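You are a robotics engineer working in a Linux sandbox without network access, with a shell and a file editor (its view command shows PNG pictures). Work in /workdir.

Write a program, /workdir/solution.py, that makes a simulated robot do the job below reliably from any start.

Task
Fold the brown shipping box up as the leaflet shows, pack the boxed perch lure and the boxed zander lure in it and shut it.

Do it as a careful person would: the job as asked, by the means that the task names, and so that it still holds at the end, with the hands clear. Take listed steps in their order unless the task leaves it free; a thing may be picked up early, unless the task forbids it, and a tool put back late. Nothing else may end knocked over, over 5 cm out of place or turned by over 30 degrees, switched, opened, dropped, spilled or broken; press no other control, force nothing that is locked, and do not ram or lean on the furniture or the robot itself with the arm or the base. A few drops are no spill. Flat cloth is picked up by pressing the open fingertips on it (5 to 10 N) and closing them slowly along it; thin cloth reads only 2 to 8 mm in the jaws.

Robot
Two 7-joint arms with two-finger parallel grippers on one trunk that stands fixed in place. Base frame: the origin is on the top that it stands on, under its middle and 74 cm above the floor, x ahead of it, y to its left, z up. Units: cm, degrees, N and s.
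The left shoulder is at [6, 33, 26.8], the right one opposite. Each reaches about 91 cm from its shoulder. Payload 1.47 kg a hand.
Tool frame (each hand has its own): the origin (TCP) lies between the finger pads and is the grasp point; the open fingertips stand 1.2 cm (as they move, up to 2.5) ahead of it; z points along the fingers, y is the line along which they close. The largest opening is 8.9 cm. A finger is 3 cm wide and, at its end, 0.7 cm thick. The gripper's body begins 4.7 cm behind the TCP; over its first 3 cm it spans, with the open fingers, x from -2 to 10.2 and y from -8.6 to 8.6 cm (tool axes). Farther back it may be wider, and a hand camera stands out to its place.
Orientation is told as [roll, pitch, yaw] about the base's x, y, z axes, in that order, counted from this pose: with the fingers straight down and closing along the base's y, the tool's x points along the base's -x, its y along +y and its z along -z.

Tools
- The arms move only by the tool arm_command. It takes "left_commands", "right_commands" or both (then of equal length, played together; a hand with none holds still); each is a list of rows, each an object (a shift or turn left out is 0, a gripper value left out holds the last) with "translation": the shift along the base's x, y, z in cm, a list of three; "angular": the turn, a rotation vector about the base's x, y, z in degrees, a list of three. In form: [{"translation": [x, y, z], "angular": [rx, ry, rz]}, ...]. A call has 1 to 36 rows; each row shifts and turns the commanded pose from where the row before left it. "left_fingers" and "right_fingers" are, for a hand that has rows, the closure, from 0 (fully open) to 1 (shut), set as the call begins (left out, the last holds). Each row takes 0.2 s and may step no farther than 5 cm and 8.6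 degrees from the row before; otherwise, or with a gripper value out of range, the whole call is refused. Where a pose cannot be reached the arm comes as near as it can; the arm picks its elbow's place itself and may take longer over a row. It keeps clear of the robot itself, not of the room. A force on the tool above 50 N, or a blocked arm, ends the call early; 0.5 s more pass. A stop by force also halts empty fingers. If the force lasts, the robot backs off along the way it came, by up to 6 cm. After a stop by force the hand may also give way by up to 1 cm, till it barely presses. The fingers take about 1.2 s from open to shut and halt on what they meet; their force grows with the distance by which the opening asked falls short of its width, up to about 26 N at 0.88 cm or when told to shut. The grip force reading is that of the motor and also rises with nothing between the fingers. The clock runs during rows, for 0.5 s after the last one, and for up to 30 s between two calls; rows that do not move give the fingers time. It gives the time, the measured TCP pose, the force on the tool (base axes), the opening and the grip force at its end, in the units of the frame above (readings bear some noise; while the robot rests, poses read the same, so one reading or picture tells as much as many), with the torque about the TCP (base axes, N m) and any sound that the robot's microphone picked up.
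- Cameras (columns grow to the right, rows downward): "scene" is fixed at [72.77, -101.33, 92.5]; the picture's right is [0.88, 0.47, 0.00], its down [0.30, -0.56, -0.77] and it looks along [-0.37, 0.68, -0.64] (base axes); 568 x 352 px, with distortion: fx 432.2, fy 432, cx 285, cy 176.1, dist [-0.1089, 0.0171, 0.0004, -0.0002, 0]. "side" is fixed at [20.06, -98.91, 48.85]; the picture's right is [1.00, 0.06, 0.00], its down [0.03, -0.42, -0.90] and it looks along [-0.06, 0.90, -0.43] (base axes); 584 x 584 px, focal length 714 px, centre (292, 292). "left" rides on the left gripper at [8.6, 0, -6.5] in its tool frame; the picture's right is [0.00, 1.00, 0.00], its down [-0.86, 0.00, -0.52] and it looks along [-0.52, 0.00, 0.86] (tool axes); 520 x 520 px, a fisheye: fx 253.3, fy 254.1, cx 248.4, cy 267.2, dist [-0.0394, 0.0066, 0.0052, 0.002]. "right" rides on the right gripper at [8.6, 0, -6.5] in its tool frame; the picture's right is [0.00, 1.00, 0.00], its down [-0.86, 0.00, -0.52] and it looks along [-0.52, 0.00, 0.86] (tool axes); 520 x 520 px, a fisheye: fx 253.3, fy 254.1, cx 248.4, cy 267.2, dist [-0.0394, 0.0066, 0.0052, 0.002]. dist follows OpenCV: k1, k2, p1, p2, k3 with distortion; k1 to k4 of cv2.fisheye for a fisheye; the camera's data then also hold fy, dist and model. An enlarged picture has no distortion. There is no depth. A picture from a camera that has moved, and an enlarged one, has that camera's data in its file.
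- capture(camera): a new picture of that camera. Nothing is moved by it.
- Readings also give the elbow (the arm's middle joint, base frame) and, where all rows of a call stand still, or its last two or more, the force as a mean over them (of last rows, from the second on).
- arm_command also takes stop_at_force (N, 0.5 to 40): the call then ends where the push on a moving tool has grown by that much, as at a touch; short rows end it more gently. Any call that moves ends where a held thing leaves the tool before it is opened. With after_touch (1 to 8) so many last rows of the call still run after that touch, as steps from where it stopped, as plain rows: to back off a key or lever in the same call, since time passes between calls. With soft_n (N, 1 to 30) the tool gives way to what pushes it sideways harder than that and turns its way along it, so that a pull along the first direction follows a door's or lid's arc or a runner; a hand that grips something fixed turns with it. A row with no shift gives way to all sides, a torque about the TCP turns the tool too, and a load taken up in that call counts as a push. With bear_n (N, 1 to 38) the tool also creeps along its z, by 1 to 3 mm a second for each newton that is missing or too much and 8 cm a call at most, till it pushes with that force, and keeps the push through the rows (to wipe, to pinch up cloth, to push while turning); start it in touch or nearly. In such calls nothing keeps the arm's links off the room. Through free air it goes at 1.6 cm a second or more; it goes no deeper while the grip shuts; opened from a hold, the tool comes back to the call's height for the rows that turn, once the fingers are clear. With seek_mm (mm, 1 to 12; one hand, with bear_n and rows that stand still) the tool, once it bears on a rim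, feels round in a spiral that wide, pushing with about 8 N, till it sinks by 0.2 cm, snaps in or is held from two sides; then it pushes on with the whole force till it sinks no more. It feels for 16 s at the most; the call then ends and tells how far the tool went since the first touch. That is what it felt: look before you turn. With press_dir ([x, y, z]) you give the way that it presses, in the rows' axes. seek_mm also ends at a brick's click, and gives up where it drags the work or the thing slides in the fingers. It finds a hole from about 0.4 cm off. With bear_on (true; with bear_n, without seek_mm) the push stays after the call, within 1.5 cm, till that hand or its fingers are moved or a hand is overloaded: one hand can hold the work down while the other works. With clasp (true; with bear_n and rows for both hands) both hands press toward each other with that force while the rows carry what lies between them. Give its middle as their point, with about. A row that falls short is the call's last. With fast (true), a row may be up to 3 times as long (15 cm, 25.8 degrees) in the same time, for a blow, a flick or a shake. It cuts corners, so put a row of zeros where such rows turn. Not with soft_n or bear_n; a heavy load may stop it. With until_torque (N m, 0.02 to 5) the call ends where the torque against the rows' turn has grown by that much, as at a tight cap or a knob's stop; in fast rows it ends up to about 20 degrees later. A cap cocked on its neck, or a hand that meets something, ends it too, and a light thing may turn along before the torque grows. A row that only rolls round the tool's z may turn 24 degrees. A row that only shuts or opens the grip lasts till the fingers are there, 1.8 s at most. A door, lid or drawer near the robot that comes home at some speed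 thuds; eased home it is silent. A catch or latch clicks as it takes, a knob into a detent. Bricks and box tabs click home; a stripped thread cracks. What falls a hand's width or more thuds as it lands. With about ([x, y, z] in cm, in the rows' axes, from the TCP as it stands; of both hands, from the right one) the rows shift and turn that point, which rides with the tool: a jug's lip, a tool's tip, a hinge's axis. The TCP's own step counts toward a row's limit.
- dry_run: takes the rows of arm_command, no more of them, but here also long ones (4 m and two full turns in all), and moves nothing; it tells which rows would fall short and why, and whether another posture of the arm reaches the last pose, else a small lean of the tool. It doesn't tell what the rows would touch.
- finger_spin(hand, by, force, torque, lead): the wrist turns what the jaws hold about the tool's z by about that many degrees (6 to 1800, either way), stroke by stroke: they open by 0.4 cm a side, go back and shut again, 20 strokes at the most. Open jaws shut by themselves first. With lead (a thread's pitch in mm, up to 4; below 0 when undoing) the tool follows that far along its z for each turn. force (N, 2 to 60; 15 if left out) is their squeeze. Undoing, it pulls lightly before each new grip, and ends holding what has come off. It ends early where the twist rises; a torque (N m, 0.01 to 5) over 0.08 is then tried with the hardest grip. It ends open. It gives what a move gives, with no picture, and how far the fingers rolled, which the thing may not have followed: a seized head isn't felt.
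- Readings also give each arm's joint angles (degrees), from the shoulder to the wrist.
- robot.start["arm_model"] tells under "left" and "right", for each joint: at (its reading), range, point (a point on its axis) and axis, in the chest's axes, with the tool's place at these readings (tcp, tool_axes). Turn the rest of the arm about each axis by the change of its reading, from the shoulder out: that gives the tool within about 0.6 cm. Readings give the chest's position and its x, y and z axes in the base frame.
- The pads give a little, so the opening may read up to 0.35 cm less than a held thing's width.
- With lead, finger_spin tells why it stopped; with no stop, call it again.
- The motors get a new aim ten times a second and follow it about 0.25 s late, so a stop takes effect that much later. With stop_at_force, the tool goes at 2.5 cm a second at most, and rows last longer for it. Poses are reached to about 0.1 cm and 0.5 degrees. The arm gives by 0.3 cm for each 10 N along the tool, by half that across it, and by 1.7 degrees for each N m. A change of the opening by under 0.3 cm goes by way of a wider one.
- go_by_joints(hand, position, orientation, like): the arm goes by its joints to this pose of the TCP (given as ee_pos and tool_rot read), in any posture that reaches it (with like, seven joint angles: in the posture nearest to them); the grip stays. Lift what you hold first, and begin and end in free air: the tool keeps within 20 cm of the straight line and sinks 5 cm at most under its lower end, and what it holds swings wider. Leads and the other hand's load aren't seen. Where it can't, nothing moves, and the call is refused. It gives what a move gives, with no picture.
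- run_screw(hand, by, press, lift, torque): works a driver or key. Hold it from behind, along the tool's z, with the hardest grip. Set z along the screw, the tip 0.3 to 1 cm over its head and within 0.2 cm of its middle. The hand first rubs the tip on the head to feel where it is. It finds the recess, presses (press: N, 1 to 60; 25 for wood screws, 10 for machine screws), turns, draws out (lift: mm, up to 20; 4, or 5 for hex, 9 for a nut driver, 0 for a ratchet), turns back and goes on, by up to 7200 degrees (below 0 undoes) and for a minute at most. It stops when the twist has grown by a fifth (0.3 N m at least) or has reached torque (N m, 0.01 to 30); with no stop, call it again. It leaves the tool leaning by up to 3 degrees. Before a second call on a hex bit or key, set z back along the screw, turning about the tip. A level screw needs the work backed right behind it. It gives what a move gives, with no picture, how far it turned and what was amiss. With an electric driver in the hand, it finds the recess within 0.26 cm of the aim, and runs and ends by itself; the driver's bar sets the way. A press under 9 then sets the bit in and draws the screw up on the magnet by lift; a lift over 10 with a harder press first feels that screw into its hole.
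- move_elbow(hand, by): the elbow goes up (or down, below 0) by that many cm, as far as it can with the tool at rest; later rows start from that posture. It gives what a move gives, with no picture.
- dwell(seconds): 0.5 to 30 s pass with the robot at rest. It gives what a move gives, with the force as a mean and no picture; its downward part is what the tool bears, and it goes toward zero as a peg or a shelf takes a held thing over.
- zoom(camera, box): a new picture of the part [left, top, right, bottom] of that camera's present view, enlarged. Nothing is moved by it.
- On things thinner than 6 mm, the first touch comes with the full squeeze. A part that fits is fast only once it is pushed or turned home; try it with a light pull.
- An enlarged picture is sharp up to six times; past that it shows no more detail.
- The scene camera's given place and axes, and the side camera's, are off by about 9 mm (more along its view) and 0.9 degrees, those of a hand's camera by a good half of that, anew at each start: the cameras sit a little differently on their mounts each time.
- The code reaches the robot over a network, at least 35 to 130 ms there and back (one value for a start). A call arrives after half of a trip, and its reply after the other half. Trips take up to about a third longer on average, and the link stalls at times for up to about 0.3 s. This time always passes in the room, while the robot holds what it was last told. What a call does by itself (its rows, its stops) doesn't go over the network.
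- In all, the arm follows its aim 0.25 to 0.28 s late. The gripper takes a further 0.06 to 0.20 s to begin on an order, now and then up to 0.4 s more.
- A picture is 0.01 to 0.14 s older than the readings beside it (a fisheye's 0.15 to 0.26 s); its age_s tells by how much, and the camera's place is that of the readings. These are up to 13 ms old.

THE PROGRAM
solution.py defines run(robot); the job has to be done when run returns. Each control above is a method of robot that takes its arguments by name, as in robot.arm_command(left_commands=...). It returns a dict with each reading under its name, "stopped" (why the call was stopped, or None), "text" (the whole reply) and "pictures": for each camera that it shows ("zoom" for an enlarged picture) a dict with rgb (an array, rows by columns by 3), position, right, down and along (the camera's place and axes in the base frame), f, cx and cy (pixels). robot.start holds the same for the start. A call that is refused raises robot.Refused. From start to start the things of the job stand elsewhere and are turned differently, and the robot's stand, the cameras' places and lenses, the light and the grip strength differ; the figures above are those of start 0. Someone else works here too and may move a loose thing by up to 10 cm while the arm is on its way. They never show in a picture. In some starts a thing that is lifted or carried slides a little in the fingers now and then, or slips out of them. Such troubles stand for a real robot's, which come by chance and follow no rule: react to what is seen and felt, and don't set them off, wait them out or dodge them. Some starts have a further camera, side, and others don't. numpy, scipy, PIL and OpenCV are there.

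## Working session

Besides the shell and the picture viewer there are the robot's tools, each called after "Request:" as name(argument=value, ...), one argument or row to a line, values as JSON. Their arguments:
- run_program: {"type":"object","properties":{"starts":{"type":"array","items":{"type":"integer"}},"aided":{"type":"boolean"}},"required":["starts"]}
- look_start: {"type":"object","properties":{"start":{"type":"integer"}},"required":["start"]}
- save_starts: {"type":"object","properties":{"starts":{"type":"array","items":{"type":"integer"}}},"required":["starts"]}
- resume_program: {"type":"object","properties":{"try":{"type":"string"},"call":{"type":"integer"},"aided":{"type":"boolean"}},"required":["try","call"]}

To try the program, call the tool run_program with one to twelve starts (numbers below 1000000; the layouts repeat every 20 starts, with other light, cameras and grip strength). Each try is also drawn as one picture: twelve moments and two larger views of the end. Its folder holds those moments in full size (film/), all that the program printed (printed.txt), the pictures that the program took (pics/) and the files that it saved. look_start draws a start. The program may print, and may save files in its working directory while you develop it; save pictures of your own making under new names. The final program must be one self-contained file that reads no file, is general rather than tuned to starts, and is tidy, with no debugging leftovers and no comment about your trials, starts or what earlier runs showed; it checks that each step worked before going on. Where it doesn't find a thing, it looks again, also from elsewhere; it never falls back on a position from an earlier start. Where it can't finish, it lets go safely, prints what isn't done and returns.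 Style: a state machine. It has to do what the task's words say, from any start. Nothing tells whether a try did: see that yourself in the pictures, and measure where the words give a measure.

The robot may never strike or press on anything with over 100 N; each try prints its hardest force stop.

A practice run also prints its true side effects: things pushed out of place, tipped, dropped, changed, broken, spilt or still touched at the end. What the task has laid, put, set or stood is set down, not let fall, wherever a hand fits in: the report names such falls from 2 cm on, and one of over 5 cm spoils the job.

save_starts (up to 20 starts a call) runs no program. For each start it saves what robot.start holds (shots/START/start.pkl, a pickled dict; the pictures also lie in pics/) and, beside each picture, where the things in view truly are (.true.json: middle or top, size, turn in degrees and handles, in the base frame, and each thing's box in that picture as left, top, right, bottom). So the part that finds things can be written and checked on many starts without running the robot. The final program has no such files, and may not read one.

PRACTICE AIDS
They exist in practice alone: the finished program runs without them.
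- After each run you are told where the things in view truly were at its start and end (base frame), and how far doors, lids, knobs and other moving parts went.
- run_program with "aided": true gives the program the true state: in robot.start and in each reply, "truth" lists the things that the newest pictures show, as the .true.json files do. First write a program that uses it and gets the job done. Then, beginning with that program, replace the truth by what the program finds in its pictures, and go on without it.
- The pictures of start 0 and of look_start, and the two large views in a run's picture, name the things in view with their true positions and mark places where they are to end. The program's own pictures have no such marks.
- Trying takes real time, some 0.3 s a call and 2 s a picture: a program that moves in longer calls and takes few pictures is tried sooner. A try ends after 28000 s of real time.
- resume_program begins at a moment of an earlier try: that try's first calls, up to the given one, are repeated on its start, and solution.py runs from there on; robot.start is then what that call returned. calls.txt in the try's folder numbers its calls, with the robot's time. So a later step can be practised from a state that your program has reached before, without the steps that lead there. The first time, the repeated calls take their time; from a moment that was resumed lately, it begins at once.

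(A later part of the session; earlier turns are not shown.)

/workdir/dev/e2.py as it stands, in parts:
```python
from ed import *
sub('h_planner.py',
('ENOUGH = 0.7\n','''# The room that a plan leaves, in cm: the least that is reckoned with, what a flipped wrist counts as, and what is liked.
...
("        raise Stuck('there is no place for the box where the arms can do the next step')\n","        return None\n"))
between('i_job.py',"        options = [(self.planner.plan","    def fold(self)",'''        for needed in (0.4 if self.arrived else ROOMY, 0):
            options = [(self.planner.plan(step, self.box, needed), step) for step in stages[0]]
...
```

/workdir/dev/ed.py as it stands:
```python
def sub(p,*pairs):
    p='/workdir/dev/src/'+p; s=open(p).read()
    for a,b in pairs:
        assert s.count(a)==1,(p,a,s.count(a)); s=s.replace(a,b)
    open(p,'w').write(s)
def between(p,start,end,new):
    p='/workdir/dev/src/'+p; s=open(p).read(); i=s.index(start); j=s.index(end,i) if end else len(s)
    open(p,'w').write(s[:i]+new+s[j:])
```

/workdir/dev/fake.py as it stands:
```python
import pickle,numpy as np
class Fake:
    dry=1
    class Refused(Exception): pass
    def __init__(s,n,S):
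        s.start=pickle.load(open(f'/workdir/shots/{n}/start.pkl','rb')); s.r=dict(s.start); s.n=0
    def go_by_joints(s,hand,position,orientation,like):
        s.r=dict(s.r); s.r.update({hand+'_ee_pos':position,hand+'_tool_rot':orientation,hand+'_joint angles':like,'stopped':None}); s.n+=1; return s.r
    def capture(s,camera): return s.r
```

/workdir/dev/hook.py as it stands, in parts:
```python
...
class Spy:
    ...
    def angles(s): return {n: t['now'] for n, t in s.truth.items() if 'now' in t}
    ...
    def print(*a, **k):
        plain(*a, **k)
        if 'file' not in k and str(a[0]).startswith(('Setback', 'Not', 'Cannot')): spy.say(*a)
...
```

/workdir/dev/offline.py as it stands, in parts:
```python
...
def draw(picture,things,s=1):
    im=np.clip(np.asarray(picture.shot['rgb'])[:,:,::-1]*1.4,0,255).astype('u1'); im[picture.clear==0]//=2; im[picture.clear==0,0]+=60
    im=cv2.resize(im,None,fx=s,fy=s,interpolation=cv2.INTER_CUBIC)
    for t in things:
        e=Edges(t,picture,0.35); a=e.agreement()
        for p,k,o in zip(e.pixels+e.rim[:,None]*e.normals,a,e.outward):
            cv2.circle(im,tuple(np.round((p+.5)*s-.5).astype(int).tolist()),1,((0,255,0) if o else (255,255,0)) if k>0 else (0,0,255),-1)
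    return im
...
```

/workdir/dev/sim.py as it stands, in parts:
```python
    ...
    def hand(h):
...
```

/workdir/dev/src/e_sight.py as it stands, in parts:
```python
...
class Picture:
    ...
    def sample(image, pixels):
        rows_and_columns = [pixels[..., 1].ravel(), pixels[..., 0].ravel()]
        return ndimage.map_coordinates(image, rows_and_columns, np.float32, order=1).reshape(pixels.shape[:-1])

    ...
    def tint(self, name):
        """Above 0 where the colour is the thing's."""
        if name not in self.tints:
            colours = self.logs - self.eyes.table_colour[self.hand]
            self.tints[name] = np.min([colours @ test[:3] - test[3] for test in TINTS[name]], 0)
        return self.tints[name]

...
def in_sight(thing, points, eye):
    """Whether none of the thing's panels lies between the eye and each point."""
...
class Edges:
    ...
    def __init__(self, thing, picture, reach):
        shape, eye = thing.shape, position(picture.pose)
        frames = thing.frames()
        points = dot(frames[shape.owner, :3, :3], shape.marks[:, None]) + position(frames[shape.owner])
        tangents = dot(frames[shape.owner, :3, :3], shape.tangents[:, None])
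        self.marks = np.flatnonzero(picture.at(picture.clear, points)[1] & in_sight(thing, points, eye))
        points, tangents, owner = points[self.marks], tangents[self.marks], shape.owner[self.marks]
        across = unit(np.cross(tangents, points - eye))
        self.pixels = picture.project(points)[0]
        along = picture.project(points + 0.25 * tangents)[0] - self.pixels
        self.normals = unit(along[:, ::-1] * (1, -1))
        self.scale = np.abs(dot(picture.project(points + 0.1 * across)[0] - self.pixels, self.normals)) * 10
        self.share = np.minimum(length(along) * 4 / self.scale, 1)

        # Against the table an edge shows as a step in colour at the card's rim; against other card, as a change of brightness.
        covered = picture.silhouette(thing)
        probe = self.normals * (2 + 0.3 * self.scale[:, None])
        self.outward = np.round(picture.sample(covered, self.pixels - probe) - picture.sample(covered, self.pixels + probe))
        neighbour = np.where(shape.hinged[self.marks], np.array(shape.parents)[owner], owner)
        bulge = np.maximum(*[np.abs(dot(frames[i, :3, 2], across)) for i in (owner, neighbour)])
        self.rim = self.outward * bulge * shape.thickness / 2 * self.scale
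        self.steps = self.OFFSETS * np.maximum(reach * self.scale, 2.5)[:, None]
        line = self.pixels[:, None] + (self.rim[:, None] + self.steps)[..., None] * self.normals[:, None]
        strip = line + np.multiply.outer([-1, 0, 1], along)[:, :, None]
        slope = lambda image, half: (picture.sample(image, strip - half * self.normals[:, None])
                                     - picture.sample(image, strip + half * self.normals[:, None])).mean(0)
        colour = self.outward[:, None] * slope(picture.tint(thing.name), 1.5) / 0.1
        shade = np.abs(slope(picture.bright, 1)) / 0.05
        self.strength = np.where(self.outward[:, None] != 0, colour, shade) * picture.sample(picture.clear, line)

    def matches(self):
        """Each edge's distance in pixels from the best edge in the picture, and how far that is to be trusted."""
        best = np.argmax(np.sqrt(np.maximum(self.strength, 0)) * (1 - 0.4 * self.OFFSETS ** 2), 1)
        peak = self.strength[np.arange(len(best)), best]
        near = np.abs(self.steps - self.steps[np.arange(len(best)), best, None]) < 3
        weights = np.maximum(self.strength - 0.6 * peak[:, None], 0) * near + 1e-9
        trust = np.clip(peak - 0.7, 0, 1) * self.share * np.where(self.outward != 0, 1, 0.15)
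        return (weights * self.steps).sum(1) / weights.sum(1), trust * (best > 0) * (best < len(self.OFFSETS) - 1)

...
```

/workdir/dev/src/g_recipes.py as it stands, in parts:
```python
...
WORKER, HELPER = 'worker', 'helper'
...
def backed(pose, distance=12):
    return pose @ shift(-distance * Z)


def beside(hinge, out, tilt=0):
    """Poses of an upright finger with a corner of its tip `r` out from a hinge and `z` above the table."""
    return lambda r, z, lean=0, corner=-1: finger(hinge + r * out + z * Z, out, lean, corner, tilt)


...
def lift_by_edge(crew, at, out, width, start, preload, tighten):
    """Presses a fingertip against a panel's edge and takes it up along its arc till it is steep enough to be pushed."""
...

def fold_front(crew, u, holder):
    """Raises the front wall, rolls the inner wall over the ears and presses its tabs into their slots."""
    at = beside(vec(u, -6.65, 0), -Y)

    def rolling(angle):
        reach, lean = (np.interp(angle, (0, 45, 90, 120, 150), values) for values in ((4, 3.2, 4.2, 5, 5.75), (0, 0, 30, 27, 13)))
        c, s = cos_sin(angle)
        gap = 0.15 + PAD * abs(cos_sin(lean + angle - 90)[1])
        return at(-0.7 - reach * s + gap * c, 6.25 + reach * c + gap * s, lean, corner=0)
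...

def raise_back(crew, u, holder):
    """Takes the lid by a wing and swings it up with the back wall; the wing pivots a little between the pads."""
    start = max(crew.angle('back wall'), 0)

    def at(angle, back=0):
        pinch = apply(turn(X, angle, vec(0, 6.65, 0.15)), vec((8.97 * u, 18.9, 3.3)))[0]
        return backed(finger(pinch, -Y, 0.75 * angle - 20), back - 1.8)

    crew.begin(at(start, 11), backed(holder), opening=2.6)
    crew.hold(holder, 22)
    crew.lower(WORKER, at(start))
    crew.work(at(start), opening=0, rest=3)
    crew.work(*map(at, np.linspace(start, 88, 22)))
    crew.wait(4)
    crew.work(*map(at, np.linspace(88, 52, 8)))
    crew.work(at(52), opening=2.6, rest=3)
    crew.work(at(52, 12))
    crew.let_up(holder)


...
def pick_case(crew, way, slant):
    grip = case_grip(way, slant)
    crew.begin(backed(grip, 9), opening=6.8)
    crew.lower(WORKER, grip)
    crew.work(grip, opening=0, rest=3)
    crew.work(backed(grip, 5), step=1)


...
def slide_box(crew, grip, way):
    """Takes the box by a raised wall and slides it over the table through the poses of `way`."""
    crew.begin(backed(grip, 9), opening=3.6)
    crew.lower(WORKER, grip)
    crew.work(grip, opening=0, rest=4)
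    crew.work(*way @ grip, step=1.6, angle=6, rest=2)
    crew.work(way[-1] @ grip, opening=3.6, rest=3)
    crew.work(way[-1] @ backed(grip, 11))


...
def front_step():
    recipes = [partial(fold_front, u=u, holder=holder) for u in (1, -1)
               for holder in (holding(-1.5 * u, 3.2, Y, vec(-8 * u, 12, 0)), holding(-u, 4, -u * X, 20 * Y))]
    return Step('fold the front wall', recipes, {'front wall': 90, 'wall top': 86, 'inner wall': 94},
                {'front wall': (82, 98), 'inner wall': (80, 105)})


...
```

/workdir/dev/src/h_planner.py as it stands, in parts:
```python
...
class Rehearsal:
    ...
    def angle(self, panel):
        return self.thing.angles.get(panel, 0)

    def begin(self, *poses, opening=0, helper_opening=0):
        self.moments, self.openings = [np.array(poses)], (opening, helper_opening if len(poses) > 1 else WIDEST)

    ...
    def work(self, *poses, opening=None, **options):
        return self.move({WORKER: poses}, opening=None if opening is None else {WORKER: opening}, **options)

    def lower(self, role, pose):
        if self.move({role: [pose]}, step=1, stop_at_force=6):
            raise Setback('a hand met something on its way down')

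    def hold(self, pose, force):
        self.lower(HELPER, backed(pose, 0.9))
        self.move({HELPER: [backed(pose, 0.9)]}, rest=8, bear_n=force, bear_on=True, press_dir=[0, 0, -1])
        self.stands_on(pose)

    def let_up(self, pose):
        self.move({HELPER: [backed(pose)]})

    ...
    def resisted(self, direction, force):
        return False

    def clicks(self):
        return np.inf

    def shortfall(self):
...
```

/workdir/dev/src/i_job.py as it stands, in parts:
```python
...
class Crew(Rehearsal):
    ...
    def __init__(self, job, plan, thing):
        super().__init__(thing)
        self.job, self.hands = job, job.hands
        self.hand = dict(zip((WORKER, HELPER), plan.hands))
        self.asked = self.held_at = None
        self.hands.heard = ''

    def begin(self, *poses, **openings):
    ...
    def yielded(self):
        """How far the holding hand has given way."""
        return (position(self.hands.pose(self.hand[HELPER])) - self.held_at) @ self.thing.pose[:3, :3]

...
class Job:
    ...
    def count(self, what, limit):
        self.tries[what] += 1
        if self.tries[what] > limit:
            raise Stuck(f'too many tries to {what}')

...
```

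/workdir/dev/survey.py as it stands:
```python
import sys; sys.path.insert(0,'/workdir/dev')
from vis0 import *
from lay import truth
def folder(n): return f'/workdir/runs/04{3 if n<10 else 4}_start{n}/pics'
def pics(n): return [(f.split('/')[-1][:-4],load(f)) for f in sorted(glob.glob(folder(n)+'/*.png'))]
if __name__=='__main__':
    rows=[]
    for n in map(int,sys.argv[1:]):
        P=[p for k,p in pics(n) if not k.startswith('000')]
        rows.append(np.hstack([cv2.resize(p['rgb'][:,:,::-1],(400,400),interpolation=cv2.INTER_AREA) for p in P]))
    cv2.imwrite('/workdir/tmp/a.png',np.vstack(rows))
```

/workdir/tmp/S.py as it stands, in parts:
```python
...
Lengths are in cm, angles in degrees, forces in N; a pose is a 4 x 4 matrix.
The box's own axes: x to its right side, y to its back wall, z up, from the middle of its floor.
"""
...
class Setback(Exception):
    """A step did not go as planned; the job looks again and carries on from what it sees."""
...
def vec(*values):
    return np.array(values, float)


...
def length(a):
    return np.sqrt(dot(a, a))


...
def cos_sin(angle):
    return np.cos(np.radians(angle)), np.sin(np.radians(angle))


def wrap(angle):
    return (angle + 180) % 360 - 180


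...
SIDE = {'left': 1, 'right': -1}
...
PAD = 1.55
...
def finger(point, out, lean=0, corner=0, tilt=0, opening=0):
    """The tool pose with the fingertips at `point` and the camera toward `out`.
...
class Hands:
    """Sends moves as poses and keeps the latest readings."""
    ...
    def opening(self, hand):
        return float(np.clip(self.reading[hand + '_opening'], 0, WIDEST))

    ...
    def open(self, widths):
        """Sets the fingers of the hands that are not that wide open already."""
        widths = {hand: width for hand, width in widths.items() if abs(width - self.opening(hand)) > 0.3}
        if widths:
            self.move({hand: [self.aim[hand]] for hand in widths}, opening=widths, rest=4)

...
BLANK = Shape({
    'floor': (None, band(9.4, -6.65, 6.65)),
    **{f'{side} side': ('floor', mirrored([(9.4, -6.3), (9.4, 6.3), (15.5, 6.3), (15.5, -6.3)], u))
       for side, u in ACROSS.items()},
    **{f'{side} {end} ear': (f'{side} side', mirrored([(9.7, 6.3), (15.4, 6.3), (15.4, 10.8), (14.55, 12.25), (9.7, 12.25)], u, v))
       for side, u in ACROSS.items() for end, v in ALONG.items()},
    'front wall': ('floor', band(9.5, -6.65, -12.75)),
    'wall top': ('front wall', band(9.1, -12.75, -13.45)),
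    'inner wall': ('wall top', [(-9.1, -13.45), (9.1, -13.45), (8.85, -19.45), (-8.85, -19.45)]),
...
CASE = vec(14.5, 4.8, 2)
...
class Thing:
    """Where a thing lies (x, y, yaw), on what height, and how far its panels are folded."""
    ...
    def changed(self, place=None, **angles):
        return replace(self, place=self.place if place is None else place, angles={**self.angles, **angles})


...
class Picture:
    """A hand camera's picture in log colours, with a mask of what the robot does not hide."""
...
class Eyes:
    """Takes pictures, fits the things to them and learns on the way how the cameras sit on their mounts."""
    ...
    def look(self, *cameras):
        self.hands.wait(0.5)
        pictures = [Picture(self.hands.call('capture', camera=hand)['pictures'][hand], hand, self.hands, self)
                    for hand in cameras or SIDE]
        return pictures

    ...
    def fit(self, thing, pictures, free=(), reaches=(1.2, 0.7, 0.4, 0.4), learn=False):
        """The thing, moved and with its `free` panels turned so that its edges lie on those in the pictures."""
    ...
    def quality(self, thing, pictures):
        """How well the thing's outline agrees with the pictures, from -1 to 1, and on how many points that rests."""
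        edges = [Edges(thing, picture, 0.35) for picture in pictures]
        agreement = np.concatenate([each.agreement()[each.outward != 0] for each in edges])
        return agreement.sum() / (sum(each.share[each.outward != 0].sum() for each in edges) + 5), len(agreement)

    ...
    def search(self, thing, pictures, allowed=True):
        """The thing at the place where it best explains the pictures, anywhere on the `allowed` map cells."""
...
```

```bash
cd /workdir/dev; cat > e1.py <<'E'
from ed import *
between('g_recipes.py','def fold_front(','def raise_back(','''def roll_front(crew, u, holder):
    """Raises the front wall and rolls the inner wall over the ears, till its tabs wedge on the floor."""
    at = beside(vec(u, -6.65, 0), -Y)

    def rolling(angle):
        reach, lean = (np.interp(angle, (0, 45, 90, 120, 150), values) for values in ((4, 3.2, 4.2, 5, 5.75), (0, 0, 30, 27, 13)))
        c, s = cos_sin(angle)
        gap = 0.15 + PAD * abs(cos_sin(lean + angle - 90)[1])
        return at(-0.7 - reach * s + gap * c, 6.25 + reach * c + gap * s, lean, corner=0)

    crew.begin(at(14.3, 10), backed(holder))
    crew.hold(holder, 34)
    lift_by_edge(crew, at, -Y, 12.8, crew.angle('front wall'), preload=8.5, tighten=0.15)
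    crew.work(at(6.3, 9.8), at(4.5, 9.5), at(3, 10), at(0.1, 10), step=0.6, rest=2)
    crew.work(*map(rolling, np.linspace(0, 150, 21)), step=0.5, angle=4, rest=2)
    crew.work(at(-3.1, 0.65, 8, 1), step=0.3, angle=3)
    # The tabs rub on the floor, and the box yields to the push as far as the holding hand does.
    crew.work(at(-2.5, 0.7, 6, 1), at(-1.8, 1.1, 2, 1), at(-0.5, 1.4, 0, 1), at(0.2, 1.5, 0, 1), step=0.12, rest=2)
    for more in (0.3, 0.6, 0.9):
        r = -crew.yielded()[1]
        crew.work(at(r + more, 1.6, 0, 1), step=0.1, rest=2)
        crew.work(at(r - 2.1, 1.55, 0, 1), step=0.15, rest=3)
        if not crew.resisted(Y, 1.3):
            break
    crew.work(at(r - 3, 2.5, 6, 1), at(r - 3, 7.5, 6, 1), at(0, 9.5, corner=0), step=1)
    crew.let_up(holder)


def fold_front(crew, u, way, holder):
    """Rolls the front wall in, squeezes its inner wall upright between the jaws and presses the tabs into their slots."""
    def at(x, z):
        return finger(vec(x, -6.3, z), way * X)

    if crew.angle('inner wall') < 80:
        roll_front(crew, u, holder)
    else:
        crew.begin(at(u, 9.5))
    for x in (u, 0, -u):
        crew.work(at(x, 9.5), opening=6.5)
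        crew.lower(WORKER, at(x, 1))
        crew.pinch(at(x, 1), 0.6, 1.3)
        crew.work(at(x, 1), opening=3, rest=2)
        crew.work(at(x, 8))
        crew.work(at(x, 7), opening=0, rest=3)
        crew.work(at(x, 5.8), step=0.15, rest=3)
        crew.work(at(x, 9.5))
        if crew.clicked():
            break
    crew.work(at(x, 13))


''')
sub('g_recipes.py',('''    recipes = [partial(fold_front, u=u, holder=holder) for u in (1, -1)
''','''    recipes = [partial(fold_front, u=u, way=way, holder=holder) for u in (1, -1) for way in (1, -1)
'''),
('''    crew.work(at(start), opening=0, rest=3)
    crew.work(*map(at, np.linspace(start''','''    crew.pinch(at(start), 0.1, 0.8)
    crew.work(*map(at, np.linspace(start'''),
('''    crew.work(grip, opening=0, rest=3)
    crew.work(backed(grip, 5), step=1)''','''    crew.pinch(grip, CASE[1] - 0.6, CASE[1] + 0.6)
    crew.work(backed(grip, 5), step=1)'''),
('''    crew.work(grip, opening=0, rest=4)
    crew.work(*way @ grip''','''    crew.pinch(grip, 0.1, 1.3)
    crew.work(*way @ grip'''))
sub('h_planner.py',('''    def let_up(self, pose):
''','''    def pinch(self, pose, thinnest, thickest):
        self.work(pose, opening=0, rest=4)

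    def let_up(self, pose):
'''),('''    def clicks(self):
        return np.inf
''','''    def clicked(self):
        return True
'''))
sub('i_job.py',('''    def clicks(self):
        return self.hands.heard.count('click')
''','''    def clicked(self):
        return 'click' in self.hands.heard
'''),('''        self.hands.heard = ''
''',''),('''    def let_up(self, pose):
''','''    def pinch(self, pose, thinnest, thickest):
        super().pinch(pose, thinnest, thickest)
        if not thinnest < self.hands.opening(self.hand[WORKER]) < thickest:
            raise Setback('the jaws did not close on what they should')

    def let_up(self, pose):
'''))
E
python3 e1.py; grep -h -B1 -A3 "opening\|o0\.[1-9]" ../runs/054_start15/log.txt | grep -o "r\* tip.*o0\.[1-9]\|l\* tip[^r]*o0\.[1-9]" | head -20; grep -h "measure" ../runs/05[34]*/log.txt | awk '{$1="";$2="";print}' | tr '\n' ';'
```

```text
r* tip[ 9.2 -0.   3.1] F[ 0.1 -0.4  0.6] o0.3
r* tip[-14.8 -15.5   3.1] F[-0.3  0.3 -0.1] o0.3
l* tip[-0.  -6.5  3.1] F[-0.3 -0.5 -1.3] o0.9
l* tip[ -6.9 -26.9   3.1] F[ 0.3 -0.2 -0.8] o0.9
l* tip[ 9.1 18.4  1.5] F[0.2 0.  0.6] o0.3
l* tip[ 9.4  5.8 11.9] F[ 0.4  6.  10.9] o0.3
l* tip[ 9.4  5.7 11.9] F[ 2.7  5.3 10.5] o0.3
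l* tip[ 9.3 12.4 10.1] F[2.8 1.2 1.1] o0.3
  arm l tip[2.6 0.3 0.7] F[-0. -1.7 2.9] o0.0 r* tip[-9.2 0.2 6.1] F[-0.9 1.1 6.8] o0.0 right joints allow a turn about the tool's z of: [50.0, -340.0] stops so far: 1, the hardest at 52 N stopped in row 14 (right hand): the force on the tool passed its limit at 52 N (the readings are from after the stop); the commanded pose is now the measured one;  Setback: stopped in row 14 (right hand): the force on the tool passed its limit at 52 N (the readings are from after the stop); the commanded pose is now the measured one.;  measure ls 53/53;  measure rs 85/86;  measure ls 87/86;  measure lfe 82/86;  measure rfe 86/88;  measure rbe 86/86;  measure lbe 86/86;  measure fw 8/0 iw 90/0;  arm r* tip[-2. 2.2 0.7] F[-0.5 0.5 2.7] o0.0 right joints allow a turn about the tool's z of: [50.0, -360.0] stops so far: 1, the hardest at 50 N stopped in row 2 (right hand): the force on the tool passed its limit at 50 N (the readings are from after the stop); the commanded pose is now the measured one;  Setback: stopped in row 2 (right hand): the force on the tool passed its limit at 50 N (the readings are from after the stop); the commanded pose is now the measured one.;  measure fw 42/41 iw -3/42;  measure fw 19/26 iw 9/40;  measure fw 23/26 iw -2/40;  measure ls 86/85;  measure rs 88/87;  measure lfe 86/87;  measure rfe 85/87;  measure lbe 90/86;  measure rbe 86/86;  measure fw 40/41 iw 2/42;  measure fw 25/26 iw -7/41;  measure fw 24/26 iw -6/41;  measure fw 22/26 iw 2/41;  measure fw 24/26 iw -6/41;  measure rs 84/84;  arm r* tip[15.7 3.7 2.7] F[-5.5 -0.1 7.5] o2.1 right joints allow a turn about the tool's z of: [170.0, -240.0] stops so far: 1, the hardest at 50 N stopped in row 19 (right hand): the force on the tool passed its limit at 50 N (the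 readings are from after the stop); the commanded pose is now the measured one;  Setback: stopped in row 19 (right hand): the force on the tool passed its limit at 50 N (the readings are from after the stop); the commanded pose is now the measured one.;  go_ l* tip[-7.5 19.5 32.1] F[ 0.5 -0.9 -1.2] o0.7 q[-26 -21 24 118 1 77 50] dq87 stops so far: 2, the hardest at 50 N stopped (left hand): the force on the tool passed its limit at 50 N (the readings are from after the stop); the commanded pose is now the measured one;  Setback: stopped (left hand): the force on the tool passed its limit at 50 N (the readings are from after the stop); the commanded pose is now the measured one.;  measure ls 0/1;  go_ l* tip[-11.5 25. 34.1] F[ 0.9 -2.5 0.8] o0.0 q[-33 -23 31 122 -13 64 35] dq74 stops so far: 3, the hardest at 50 N stopped (left hand): the force on the tool passed its limit at 50 N (the readings are from after the stop); the commanded pose is now the measured one;  Setback: stopped (left hand): the force on the tool passed its limit at 50 N (the readings are from after the stop); the commanded pose is now the measured one.;  measure ls 0/1;  measure ls 84/84;  Setback: stopped in row 7 (left hand): the force on the tool passed its limit at 50 N (the readings are from after the stop); the commanded pose is now the measured one.;  measure rs -1/0;  measure rs 78/89;  measure rfe 86/87;  measure lfe 88/89;  Setback: stopped in row 4 (right hand): the force on the tool passed its limit at 50 N (the readings are from after the stop); the commanded pose is now the measured one.;  measure lbe -11/-12;  measure lbe 87/86;  measure rbe -3/88;  measure fw 88/90 iw 102/106;  measure rs 89/86;  measure ls 87/87;  measure lfe 85/88;  measure rfe 85/85;  measure lbe 86/85;  measure rbe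 87/88;  measure fw 87/90 iw 102/109;  measure fw 88/90 iw 102/96;  measure rw 58/92;  measure lw 94/92;  measure flap -7/80;  measure bw 37/41;  measure lid 93/91 bw 87/88;  measure ls 85/86;  measure rs 90/87;  measure rfe 85/87;  measure rbe 83/84;  measure lbe 87/86;  measure lfe 86/85;  measure fw 51/50 iw 25/60;  measure fw 41/41 iw 3/48;  measure fw 45/41 iw -3/48;  measure fw 45/41 iw -4/48;  measure fw 44/41 iw -5/48;  measure ls 85/88;  measure rs 87/87;  measure rfe 86/87;  measure lfe 82/86;  measure rbe 89/88;  measure lbe -1/89;  measure fw 44/52 iw 9/60;  measure fw 46/41 iw 1/49;  measure fw 41/41 iw 4/48;  measure fw 41/41 iw 4/49;  measure fw 42/42 iw 7/49;
```

```bash
cd /workdir/dev; cat > looks.py <<'E'
import os; os.environ['OMP_NUM_THREADS']=os.environ['OPENBLAS_NUM_THREADS']='1'
from offline import *
import re
np.set_printoptions(precision=1,suppress=True,linewidth=200)
class Rb:
    def __init__(s,r): s.start=r
def load(d,n):
    L=pickle.load(open(f'/workdir/runs/{d}/look{n:03d}.pkl','rb')); hands=Hands(Rb(L['reading'])); eyes=Eyes(hands,None)
    eyes.errors=dict(L['errors']); eyes.table_colour=L['colour']
    P=[Picture({**s,'rgb':cv2.imdecode(s['rgb'],1)},h,hands,eyes) for h,s in L['shots']]
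    T=L['truth']; t=T['brown shipping box']; true=Thing('box',BLANK,vec(*t['centre'][:2],t['yaw']),angles={k:v['now'] for k,v in T.items() if 'now' in v})
    believed=L['box'] and Thing('box',BLANK,L['box'][0],angles=L['box'][1])
    return eyes,P,true,believed,L
def inspections(pat):
    for f in sorted(glob.glob(f'/workdir/runs/{pat}/log.txt')):
        lines=open(f).read().split('\n')
        for a,b in zip(lines,lines[1:]):
            if ' measure ' in b and ' look' in a: yield f.split('/')[-2],int(re.search(r'look(\d+)',a)[1]),b.split('measure')[1]
def sheet(ims,fn='/workdir/tmp/a.png',cols=2):
    while len(ims)%cols: ims.append(ims[0]*0)
    cv2.imwrite(fn,np.vstack([np.hstack(ims[i:i+cols]) for i in range(0,len(ims),cols)]))
if __name__=='__main__':
    for d,n,m in inspections('05[34]*'):
        v=re.findall(r'(-?\d+)/(-?\d+)',m)
        if any(abs(int(a)-int(b))>7 for a,b in v): print(d,n,m)
E
python3 looks.py
```

```text
053_start10 31  fw 8/0 iw 90/0
053_start10 35  fw 42/41 iw -3/42
053_start10 40  fw 19/26 iw 9/40
053_start10 43  fw 23/26 iw -2/40
053_start15 25  fw 40/41 iw 2/42
053_start15 28  fw 25/26 iw -7/41
053_start15 33  fw 24/26 iw -6/41
053_start15 36  fw 22/26 iw 2/41
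053_start15 41  fw 24/26 iw -6/41
054_start0 16  rs 78/89
054_start0 35  rbe -3/88
054_start15 33  rw 58/92
054_start15 39  flap -7/80
054_start17 31  fw 51/50 iw 25/60
054_start17 34  fw 41/41 iw 3/48
054_start17 39  fw 45/41 iw -3/48
054_start17 42  fw 45/41 iw -4/48
054_start17 47  fw 44/41 iw -5/48
054_start9 24  lbe -1/89
054_start9 27  fw 44/52 iw 9/60
054_start9 30  fw 46/41 iw 1/49
054_start9 35  fw 41/41 iw 4/48
054_start9 38  fw 41/41 iw 4/49
054_start9 43  fw 42/42 iw 7/49
```

```bash
cd /workdir/dev; cat > v7.py <<'E'
from looks import *
ims=[]
for d,n in (('054_start0',35),('054_start15',33),('054_start15',39)):
    eyes,P,true,bel,L=load(d,n)
    for p in P: ims.append(draw(p,[true]))
sheet(ims)
E
python3 v7.py
```

```text
(no output)
```

View /workdir/tmp/a.png

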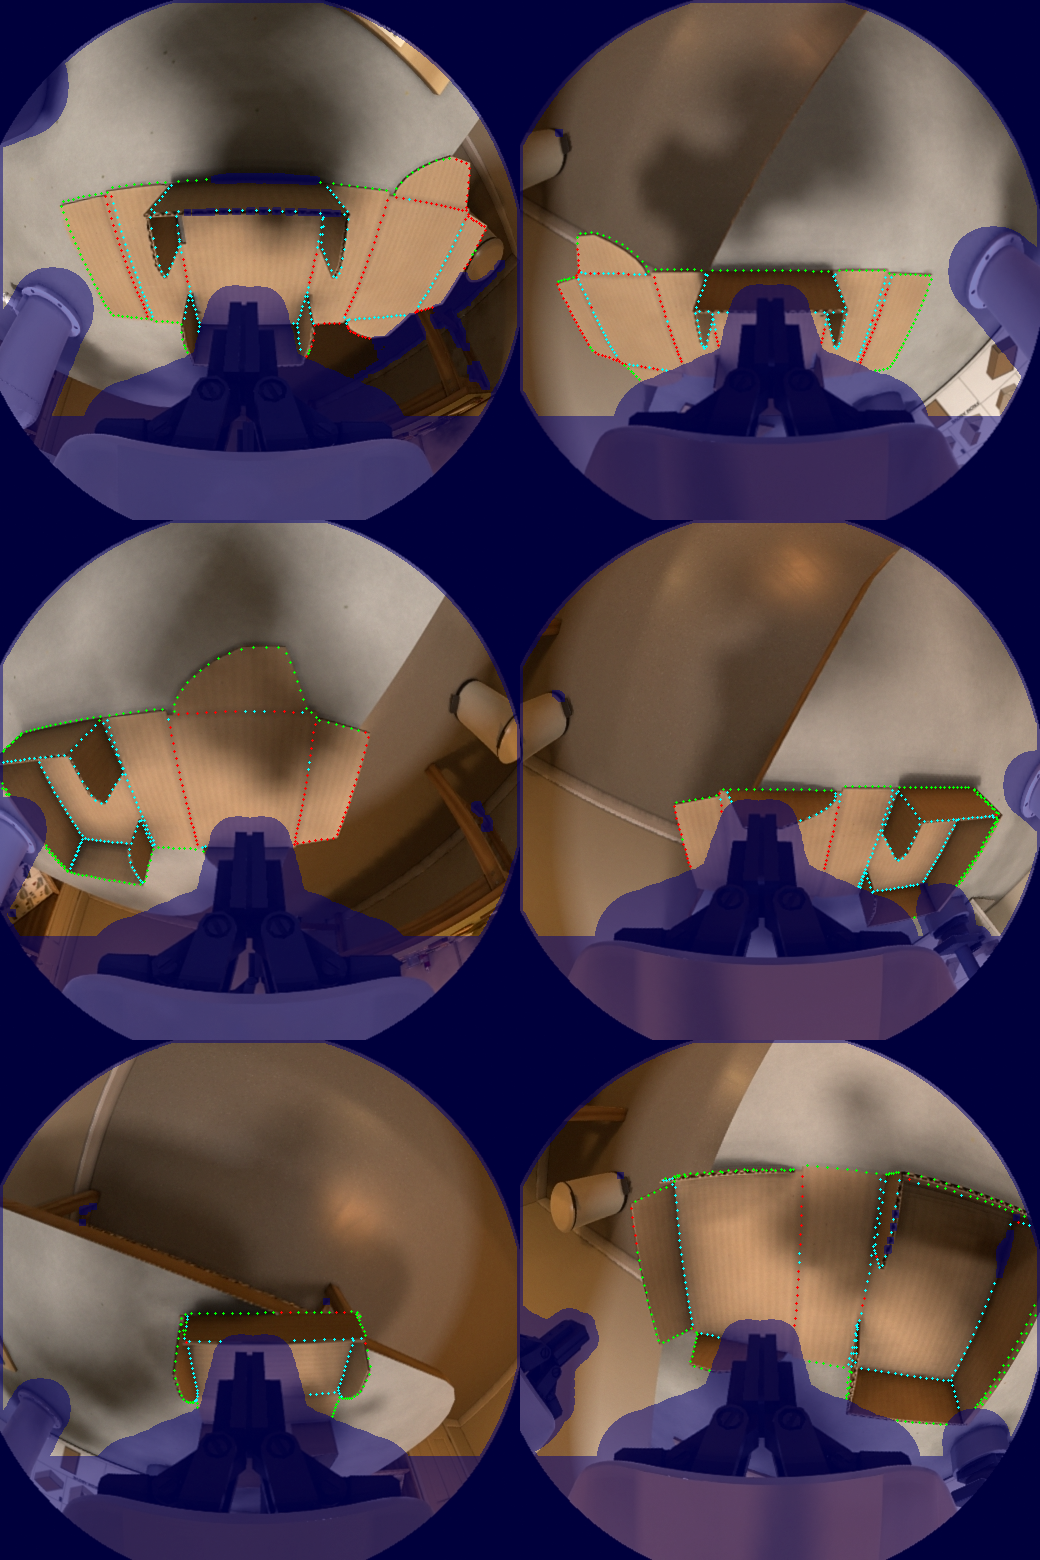

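```bash
cd /workdir/dev; cat > v8.py <<'E'
"""tracking benchmark: error and quality at the true place, and quality after a wrong start"""
from looks import *
import multiprocessing as mp
NOM={'side':88,'ear':87,'wing':92,'flap':77}
def nominal(true):
    a={}
    for k,v in true.angles.items():
        kind=k.split()[-1]
        if kind=='ear': a[k]=87 if v>70 else -24 if true.angles.get(k.split()[0]+' side',0)>70 else 0
        elif kind in NOM: a[k]=NOM[kind] if v>65 else 0 if abs(v)<3 else v
        elif k=='back wall': a[k]=39 if 30<v<50 else v
        else: a[k]=v if abs(v)>3 else 0
    if true.angles.get('inner wall',0)>85: a.update({'front wall':90,'wall top':83,'inner wall':97})
    return a
def one(x):
    d,n=x; eyes,P,true,bel,L=load(d,n)
    if not bel or n<3: return None
    rng=np.random.default_rng(n); t0=time.process_time()
    start=Thing('box',BLANK,true.place+rng.normal(0,1,3)*(.3,.3,1),angles=nominal(true))
    loose=[k for k,v in start.angles.items() if abs(v)>5] if FREE else []
    f=eyes.fit(start,P,loose); e=wrap(f.place-true.place); q=eyes.quality(f,P); t=time.process_time()-t0
    a=rng.uniform(0,360); far=start.changed(true.place+vec(*vec(*cos_sin(a))*rng.uniform(3,8),rng.normal(0,8)))
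    g=eyes.fit(far,P,loose); qw=eyes.quality(g,P)[0] if length(wrap(g.place-true.place)*(1,1,.3))>1 else -1
    stage=int(sum(v>30 for v in true.angles.values()))
    return d,n,len(P),stage,e,q,qw,t
FREE=len(sys.argv)>1 and sys.argv[1]=='free'
if __name__=='__main__':
    X_=[(d,int(f[-7:-4])) for d in ('054_start0','054_start15','054_start17','054_start9') for f in sorted(glob.glob(f'/workdir/runs/{d}/look*.pkl'))]
    X_=[x for x in X_ if x[0]=='054_start15' or x[1]%2]
    R=[r for r in mp.Pool(2).map(one,X_) if r]
    E=np.array([length(r[4][:2]) for r in R]); Yw=np.abs([r[4][2] for r in R]); Q=np.array([r[5][0] for r in R]); W=np.array([r[6] for r in R])
    np.set_printoptions(precision=2)
    print(len(R),'err',np.percentile(E,[50,80,95,100]),'yaw',np.percentile(Yw,[50,95,100]),'q',np.percentile(Q,[0,5,20,50]),'wrong q',np.percentile(W,[50,90,97,100]),'t %.1f'%np.mean([r[7] for r in R]))
    for r in R:
        if length(r[4][:2])>.36 or abs(r[4][2])>1.5 or r[5][0]<.45 or r[6]>.3: print(*r[:5],'q %.2f %d'%r[5],'wrong %.2f'%r[6])
E
time python3 v8.py | head -40
```

```text
123 err [0.17 0.26 0.36 0.51] yaw [0.31 0.78 1.16] q [-0.11  0.36  0.48  0.66] wrong q [-0.67 -0.18  0.03  0.33] t 0.4
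054_start0 9 2 1 [-0.34 -0.06  0.37] q 0.45 282 wrong -0.80
054_start0 27 2 4 [0.15 0.02 0.06] q 0.43 318 wrong -0.67
054_start0 33 2 5 [-0.05 -0.09  0.5 ] q 0.39 274 wrong -0.76
054_start0 35 2 6 [ 0.01 -0.04  0.55] q 0.44 274 wrong -0.67
054_start15 13 2 3 [ 0.09 -0.17  0.12] q 0.42 350 wrong -1.00
054_start15 14 2 3 [-0.06 -0.04  0.02] q 0.31 308 wrong -0.56
054_start15 16 2 4 [-0.03 -0.02  0.08] q 0.35 313 wrong -0.77
054_start15 18 1 4 [0.27 0.28 1.  ] q 0.88 83 wrong -0.86
054_start15 21 1 5 [ 0.06  0.36 -0.89] q -0.11 79 wrong -0.75
054_start15 26 2 9 [ 0.23  0.07 -0.04] q 0.44 197 wrong -0.87
054_start15 27 1 9 [0.09 0.28 0.48] q 0.41 4 wrong -0.59
054_start15 38 1 11 [ 0.09 -0.14  0.78] q 0.36 56 wrong -0.55
054_start15 59 2 13 [-0.03  0.05  0.48] q 0.36 158 wrong -0.62
054_start17 3 2 0 [ 0.09 -0.08 -0.15] q 0.96 251 wrong 0.33
054_start17 15 2 3 [ 0.12 -0.5  -0.96] q 0.64 260 wrong -0.62
054_start17 21 2 4 [ 0.1  -0.09  0.53] q 0.43 237 wrong -0.60
054_start17 23 2 5 [0.14 0.18 0.74] q 0.44 230 wrong -0.72
054_start17 25 2 5 [-0.02 -0.11 -0.34] q 0.36 275 wrong -1.00
054_start17 27 1 5 [ 0.45  0.11 -0.59] q 0.40 114 wrong -0.57
054_start17 33 1 9 [ 0.19 -0.27 -0.77] q 0.25 16 wrong -0.75
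054_start17 41 1 9 [ 0.13 -0.42  0.27] q 0.56 28 wrong 0.00
054_start17 43 2 9 [0.04 0.01 0.22] q 0.44 223 wrong -0.71
054_start9 15 1 3 [-0.23  0.28 -0.23] q 0.78 97 wrong -0.41
054_start9 23 1 5 [-0.01 -0.04  1.16] q -0.02 77 wrong -0.76
054_start9 27 2 9 [ 0.09 -0.02 -0.53] q 0.42 222 wrong -0.79
054_start9 39 2 9 [0.15 0.01 0.18] q 0.36 205 wrong -0.78
054_start9 41 2 9 [ 0.11  0.36 -0.27] q 0.59 198 wrong -0.71
real	1m3.216s
user	1m53.513s
sys	0m2.192s
```

```bash
cd /workdir/dev; cat > e2.py <<'E'
from ed import *
sub('e_sight.py',('''        self.marks = np.flatnonzero(picture.at(picture.clear, points)[1] & in_sight(thing, points, eye))
''','''        creased = np.array([abs(thing.angles.get(name, 0)) > 15 for name in shape.names])[shape.owner] | ~shape.hinged
        self.marks = np.flatnonzero(creased & picture.at(picture.clear, points)[1] & in_sight(thing, points, eye))
'''),
('''        # Against the table an edge shows as a step in colour at the card's rim; against other card, as a change of brightness.
''','''        # Against the table an edge shows as a step in colour; against card or the brown floor, as a change of brightness.
'''),
('''        slope = lambda image, half: (picture.sample(image, strip - half * self.normals[:, None])
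                                     - picture.sample(image, strip + half * self.normals[:, None])).mean(0)
        colour = self.outward[:, None] * slope(picture.tint(thing.name), 1.5) / 0.1
        shade = np.abs(slope(picture.bright, 1)) / 0.05
        self.strength = np.where(self.outward[:, None] != 0, colour, shade) * picture.sample(picture.clear, line)
''','''        tints, brights = ([picture.sample(image, strip + side * self.normals[:, None]).mean(0) for side in (-half, half)]
                          for image, half in ((picture.tint(thing.name), 1.5), (picture.bright, 1)))
        colour, shade = self.outward[:, None] * (tints[0] - tints[1]) / 0.1, np.abs(brights[0] - brights[1]) / 0.05
        beyond = picture.sample(picture.tint(thing.name), line[np.arange(len(line)), 20 + 20 * self.outward.astype(int)])
        self.coloured = (self.outward != 0) & ((beyond < 0) | (thing.shape is not BLANK))
        self.strength = np.where(self.coloured[:, None], colour, shade * (np.minimum(*tints) > -0.05)) * picture.sample(picture.clear, line)
'''),
('np.where(self.outward != 0, 1, 0.15)','np.where(self.coloured, 1, 0.25)'))
E
python3 e2.py; time python3 v8.py | head -40;  python3 v8.py free | head -20
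```

```text
123 err [0.14 0.24 0.33 0.54] yaw [0.31 0.64 2.23] q [0.41 0.76 0.87 0.93] wrong q [-0.31  0.09  0.23  0.49] t 0.4
054_start15 18 1 4 [0.27 0.28 1.01] q 0.81 82 wrong -0.45
054_start15 21 1 5 [ 0.07  0.36 -0.63] q 0.76 77 wrong -0.33
054_start15 27 1 9 [0.09 0.28 0.48] q 0.41 4 wrong -0.59
054_start15 51 2 13 [0.05 0.06 0.56] q 0.95 108 wrong 0.31
054_start15 55 2 13 [0.06 0.01 0.3 ] q 0.89 179 wrong 0.49
054_start15 57 2 13 [-0.09 -0.04  0.18] q 0.87 194 wrong 0.39
054_start17 15 2 3 [ 0.1  -0.39 -0.73] q 0.85 256 wrong 0.03
054_start17 41 1 9 [ 0.24 -0.36  0.52] q 0.79 30 wrong 0.00
054_start9 15 1 3 [-0.48  0.25  0.13] q 0.90 95 wrong -0.01
054_start9 29 1 9 [ 0.29 -0.03  2.23] q 0.57 14 wrong -0.20
123 err [0.14 0.22 0.29 0.59] yaw [0.24 0.6  0.68] q [0.41 0.8  0.91 0.94] wrong q [-0.25  0.09  0.23  0.69] t 0.5
054_start15 27 1 9 [0.09 0.28 0.48] q 0.41 4 wrong -0.59
054_start15 55 2 13 [0.01 0.01 0.13] q 0.96 176 wrong 0.51
054_start15 57 2 13 [-0.11  0.01  0.26] q 0.87 192 wrong 0.69
054_start17 33 1 9 [ 0.21 -0.36 -0.44] q 0.60 16 wrong -0.47
054_start17 41 1 9 [ 0.11 -0.52  0.5 ] q 0.79 29 wrong 0.00
054_start9 15 1 3 [-0.54  0.24  0.1 ] q 0.88 92 wrong 0.00
054_start9 29 1 9 [ 0.13 -0.54  0.15] q 0.51 10 wrong -0.23
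054_start9 37 1 9 [ 0.2  -0.38  0.12] q 0.66 18 wrong 0.00
real	1m0.043s
user	1m40.222s
sys	0m2.164s
```

```bash
cd /workdir/dev; cat > v7.py <<'E'
from looks import *
ims=[]
for a in sys.argv[1:]:
    d,n=a.split(':'); eyes,P,true,bel,L=load(d,int(n)); print({k:round(v) for k,v in true.angles.items() if abs(v)>1},eyes.errors)
    for p in P: ims.append(draw(p,[true],2)[100:860])
sheet(ims,cols=1 if len(ims)<3 else 2)
E
python3 v7.py 054_start9:15 054_start15:21
```

```text
{'left side': 88, 'left front ear': -26, 'right front ear': 87, 'left back ear': -26, 'right side': 88, 'right back ear': -24} {'left': array([-0. ,  0. , -0.6, -0.1, -0.1,  0.5]), 'right': array([ 0.5,  0.1, -0.3, -0.4, -0. ,  0.1])}
{'left front ear': 87, 'wall top': 1, 'left side': 88, 'right front ear': 85, 'right side': 87, 'left back ear': 85, 'right back ear': -20} {'left': array([ 0.1, -0.2,  0.3, -0.2, -0.6,  0.2]), 'right': array([ 0.3,  0.5, -0.2,  0.3,  0.4, -0.4])}
```

View /workdir/tmp/a.png

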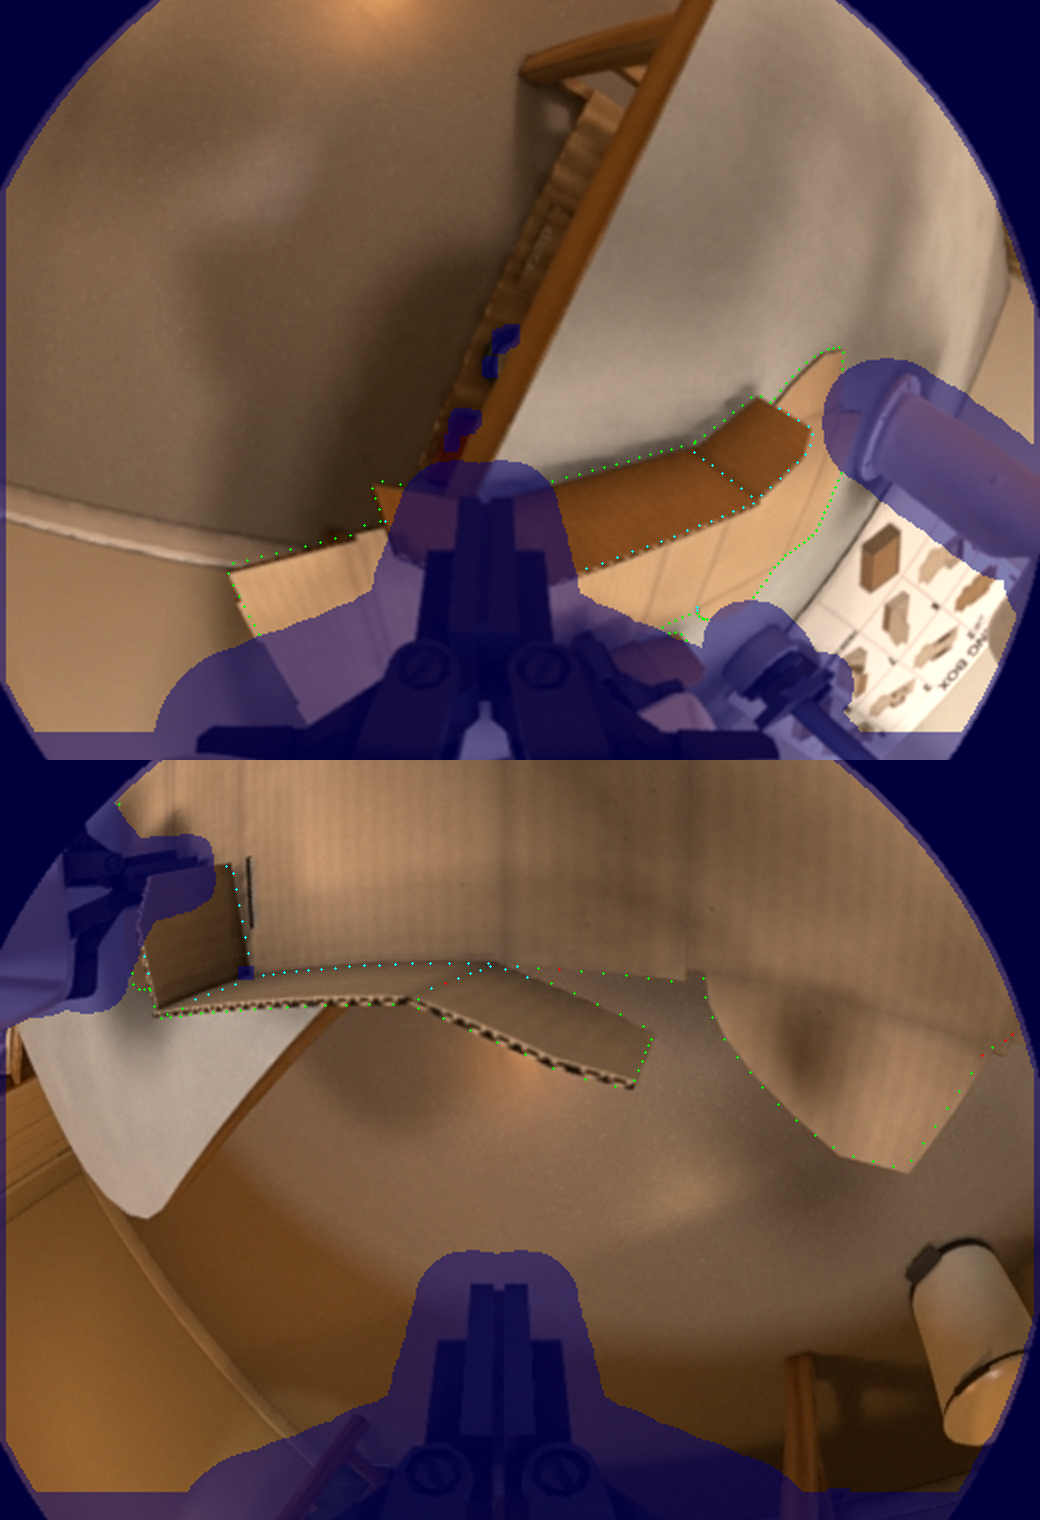

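```bash
cd /workdir/dev; cat > v9.py <<'E'
"""sequential tracking with and without learning of the camera mounts"""
from v8 import *
def seq(x):
    d,learn=x; files=sorted(glob.glob(f'/workdir/runs/{d}/look*.pkl')); out=[]
    e1,P1,true,_,_=load(d,1); eyes,P2,true,_,L=load(d,2); eyes.table_colour=load(d,3)[0].table_colour; eyes.errors={h:np.zeros(6) for h in SIDE}
    for p in P1: p.eyes=eyes
    eyes.fit(true,P1+P2,reaches=(1.2,.7,.4,.4,.3),learn=True)
    for f in files[2:45]:
        n=int(f[-7:-4]); _,P,true,bel,L=load(d,n)
        for p in P: p.eyes=eyes
        start=Thing('box',BLANK,true.place+np.random.default_rng(n).normal(0,1,3)*(.2,.2,.5),angles=nominal(true)); loose=[k for k,v in start.angles.items() if abs(v)>5]
        g=eyes.fit(start,P,loose)
        if learn: g=eyes.fit(g,P,loose,(.4,.3),learn=True)
        out.append((len(P),length((g.place-true.place)[:2]),abs(wrap(g.place-true.place)[2]),np.mean([abs(g.angles[k]-true.angles[k]) for k in loose] or [0])))
    out=np.array(out); np.set_printoptions(precision=2)
    return f'{d} {learn} two {np.percentile(out[out[:,0]==2,1],[50,90,100])} one {np.percentile(out[out[:,0]==1,1],[50,90,100])} ang {np.percentile(out[:,3],[50,100])} {eyes.errors["left"]}'
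if __name__=='__main__':
    for r in mp.Pool(2).map(seq,[(d,l) for d in ('054_start0','054_start15','054_start17','054_start9') for l in (0,1)]): print(r)
E
time python3 v9.py
```

```text
054_start0 0 two [0.13 0.25 0.35] one [0.14 0.29 0.57] ang [1.19 9.23] [ 0.3   0.11 -0.21 -0.12 -0.32 -0.13]
054_start0 1 two [0.12 0.23 0.3 ] one [0.11 0.23 0.45] ang [1.36 9.23] [ 0.34  0.02 -0.05 -0.14 -0.3  -0.04]
054_start15 0 two [0.14 0.22 0.26] one [0.19 0.25 0.29] ang [1.96 6.32] [ 0.07 -0.18  0.33 -0.17 -0.58  0.16]
054_start15 1 two [0.12 0.2  0.3 ] one [0.13 0.19 0.21] ang [2.02 5.56] [ 0.08 -0.38  0.45 -0.43 -0.63  0.13]
054_start17 0 two [0.12 0.22 0.27] one [0.28 0.53 0.57] ang [1.32 6.1 ] [-0.02 -0.31 -0.19 -0.11  0.04  0.25]
054_start17 1 two [0.11 0.16 0.22] one [0.17 0.23 0.23] ang [1.55 6.1 ] [-0.12 -0.45 -0.11 -0.11  0.    0.37]
054_start9 0 two [0.11 0.22 0.26] one [0.28 0.41 0.59] ang [1.35 4.13] [-0.01  0.   -0.55 -0.13 -0.08  0.45]
054_start9 1 two [0.11 0.24 0.33] one [0.16 0.32 0.48] ang [1.44 4.2 ] [-0.04 -0.25 -0.49 -0.31 -0.14  0.41]
real	1m45.057s
user	2m58.392s
sys	0m1.177s
```

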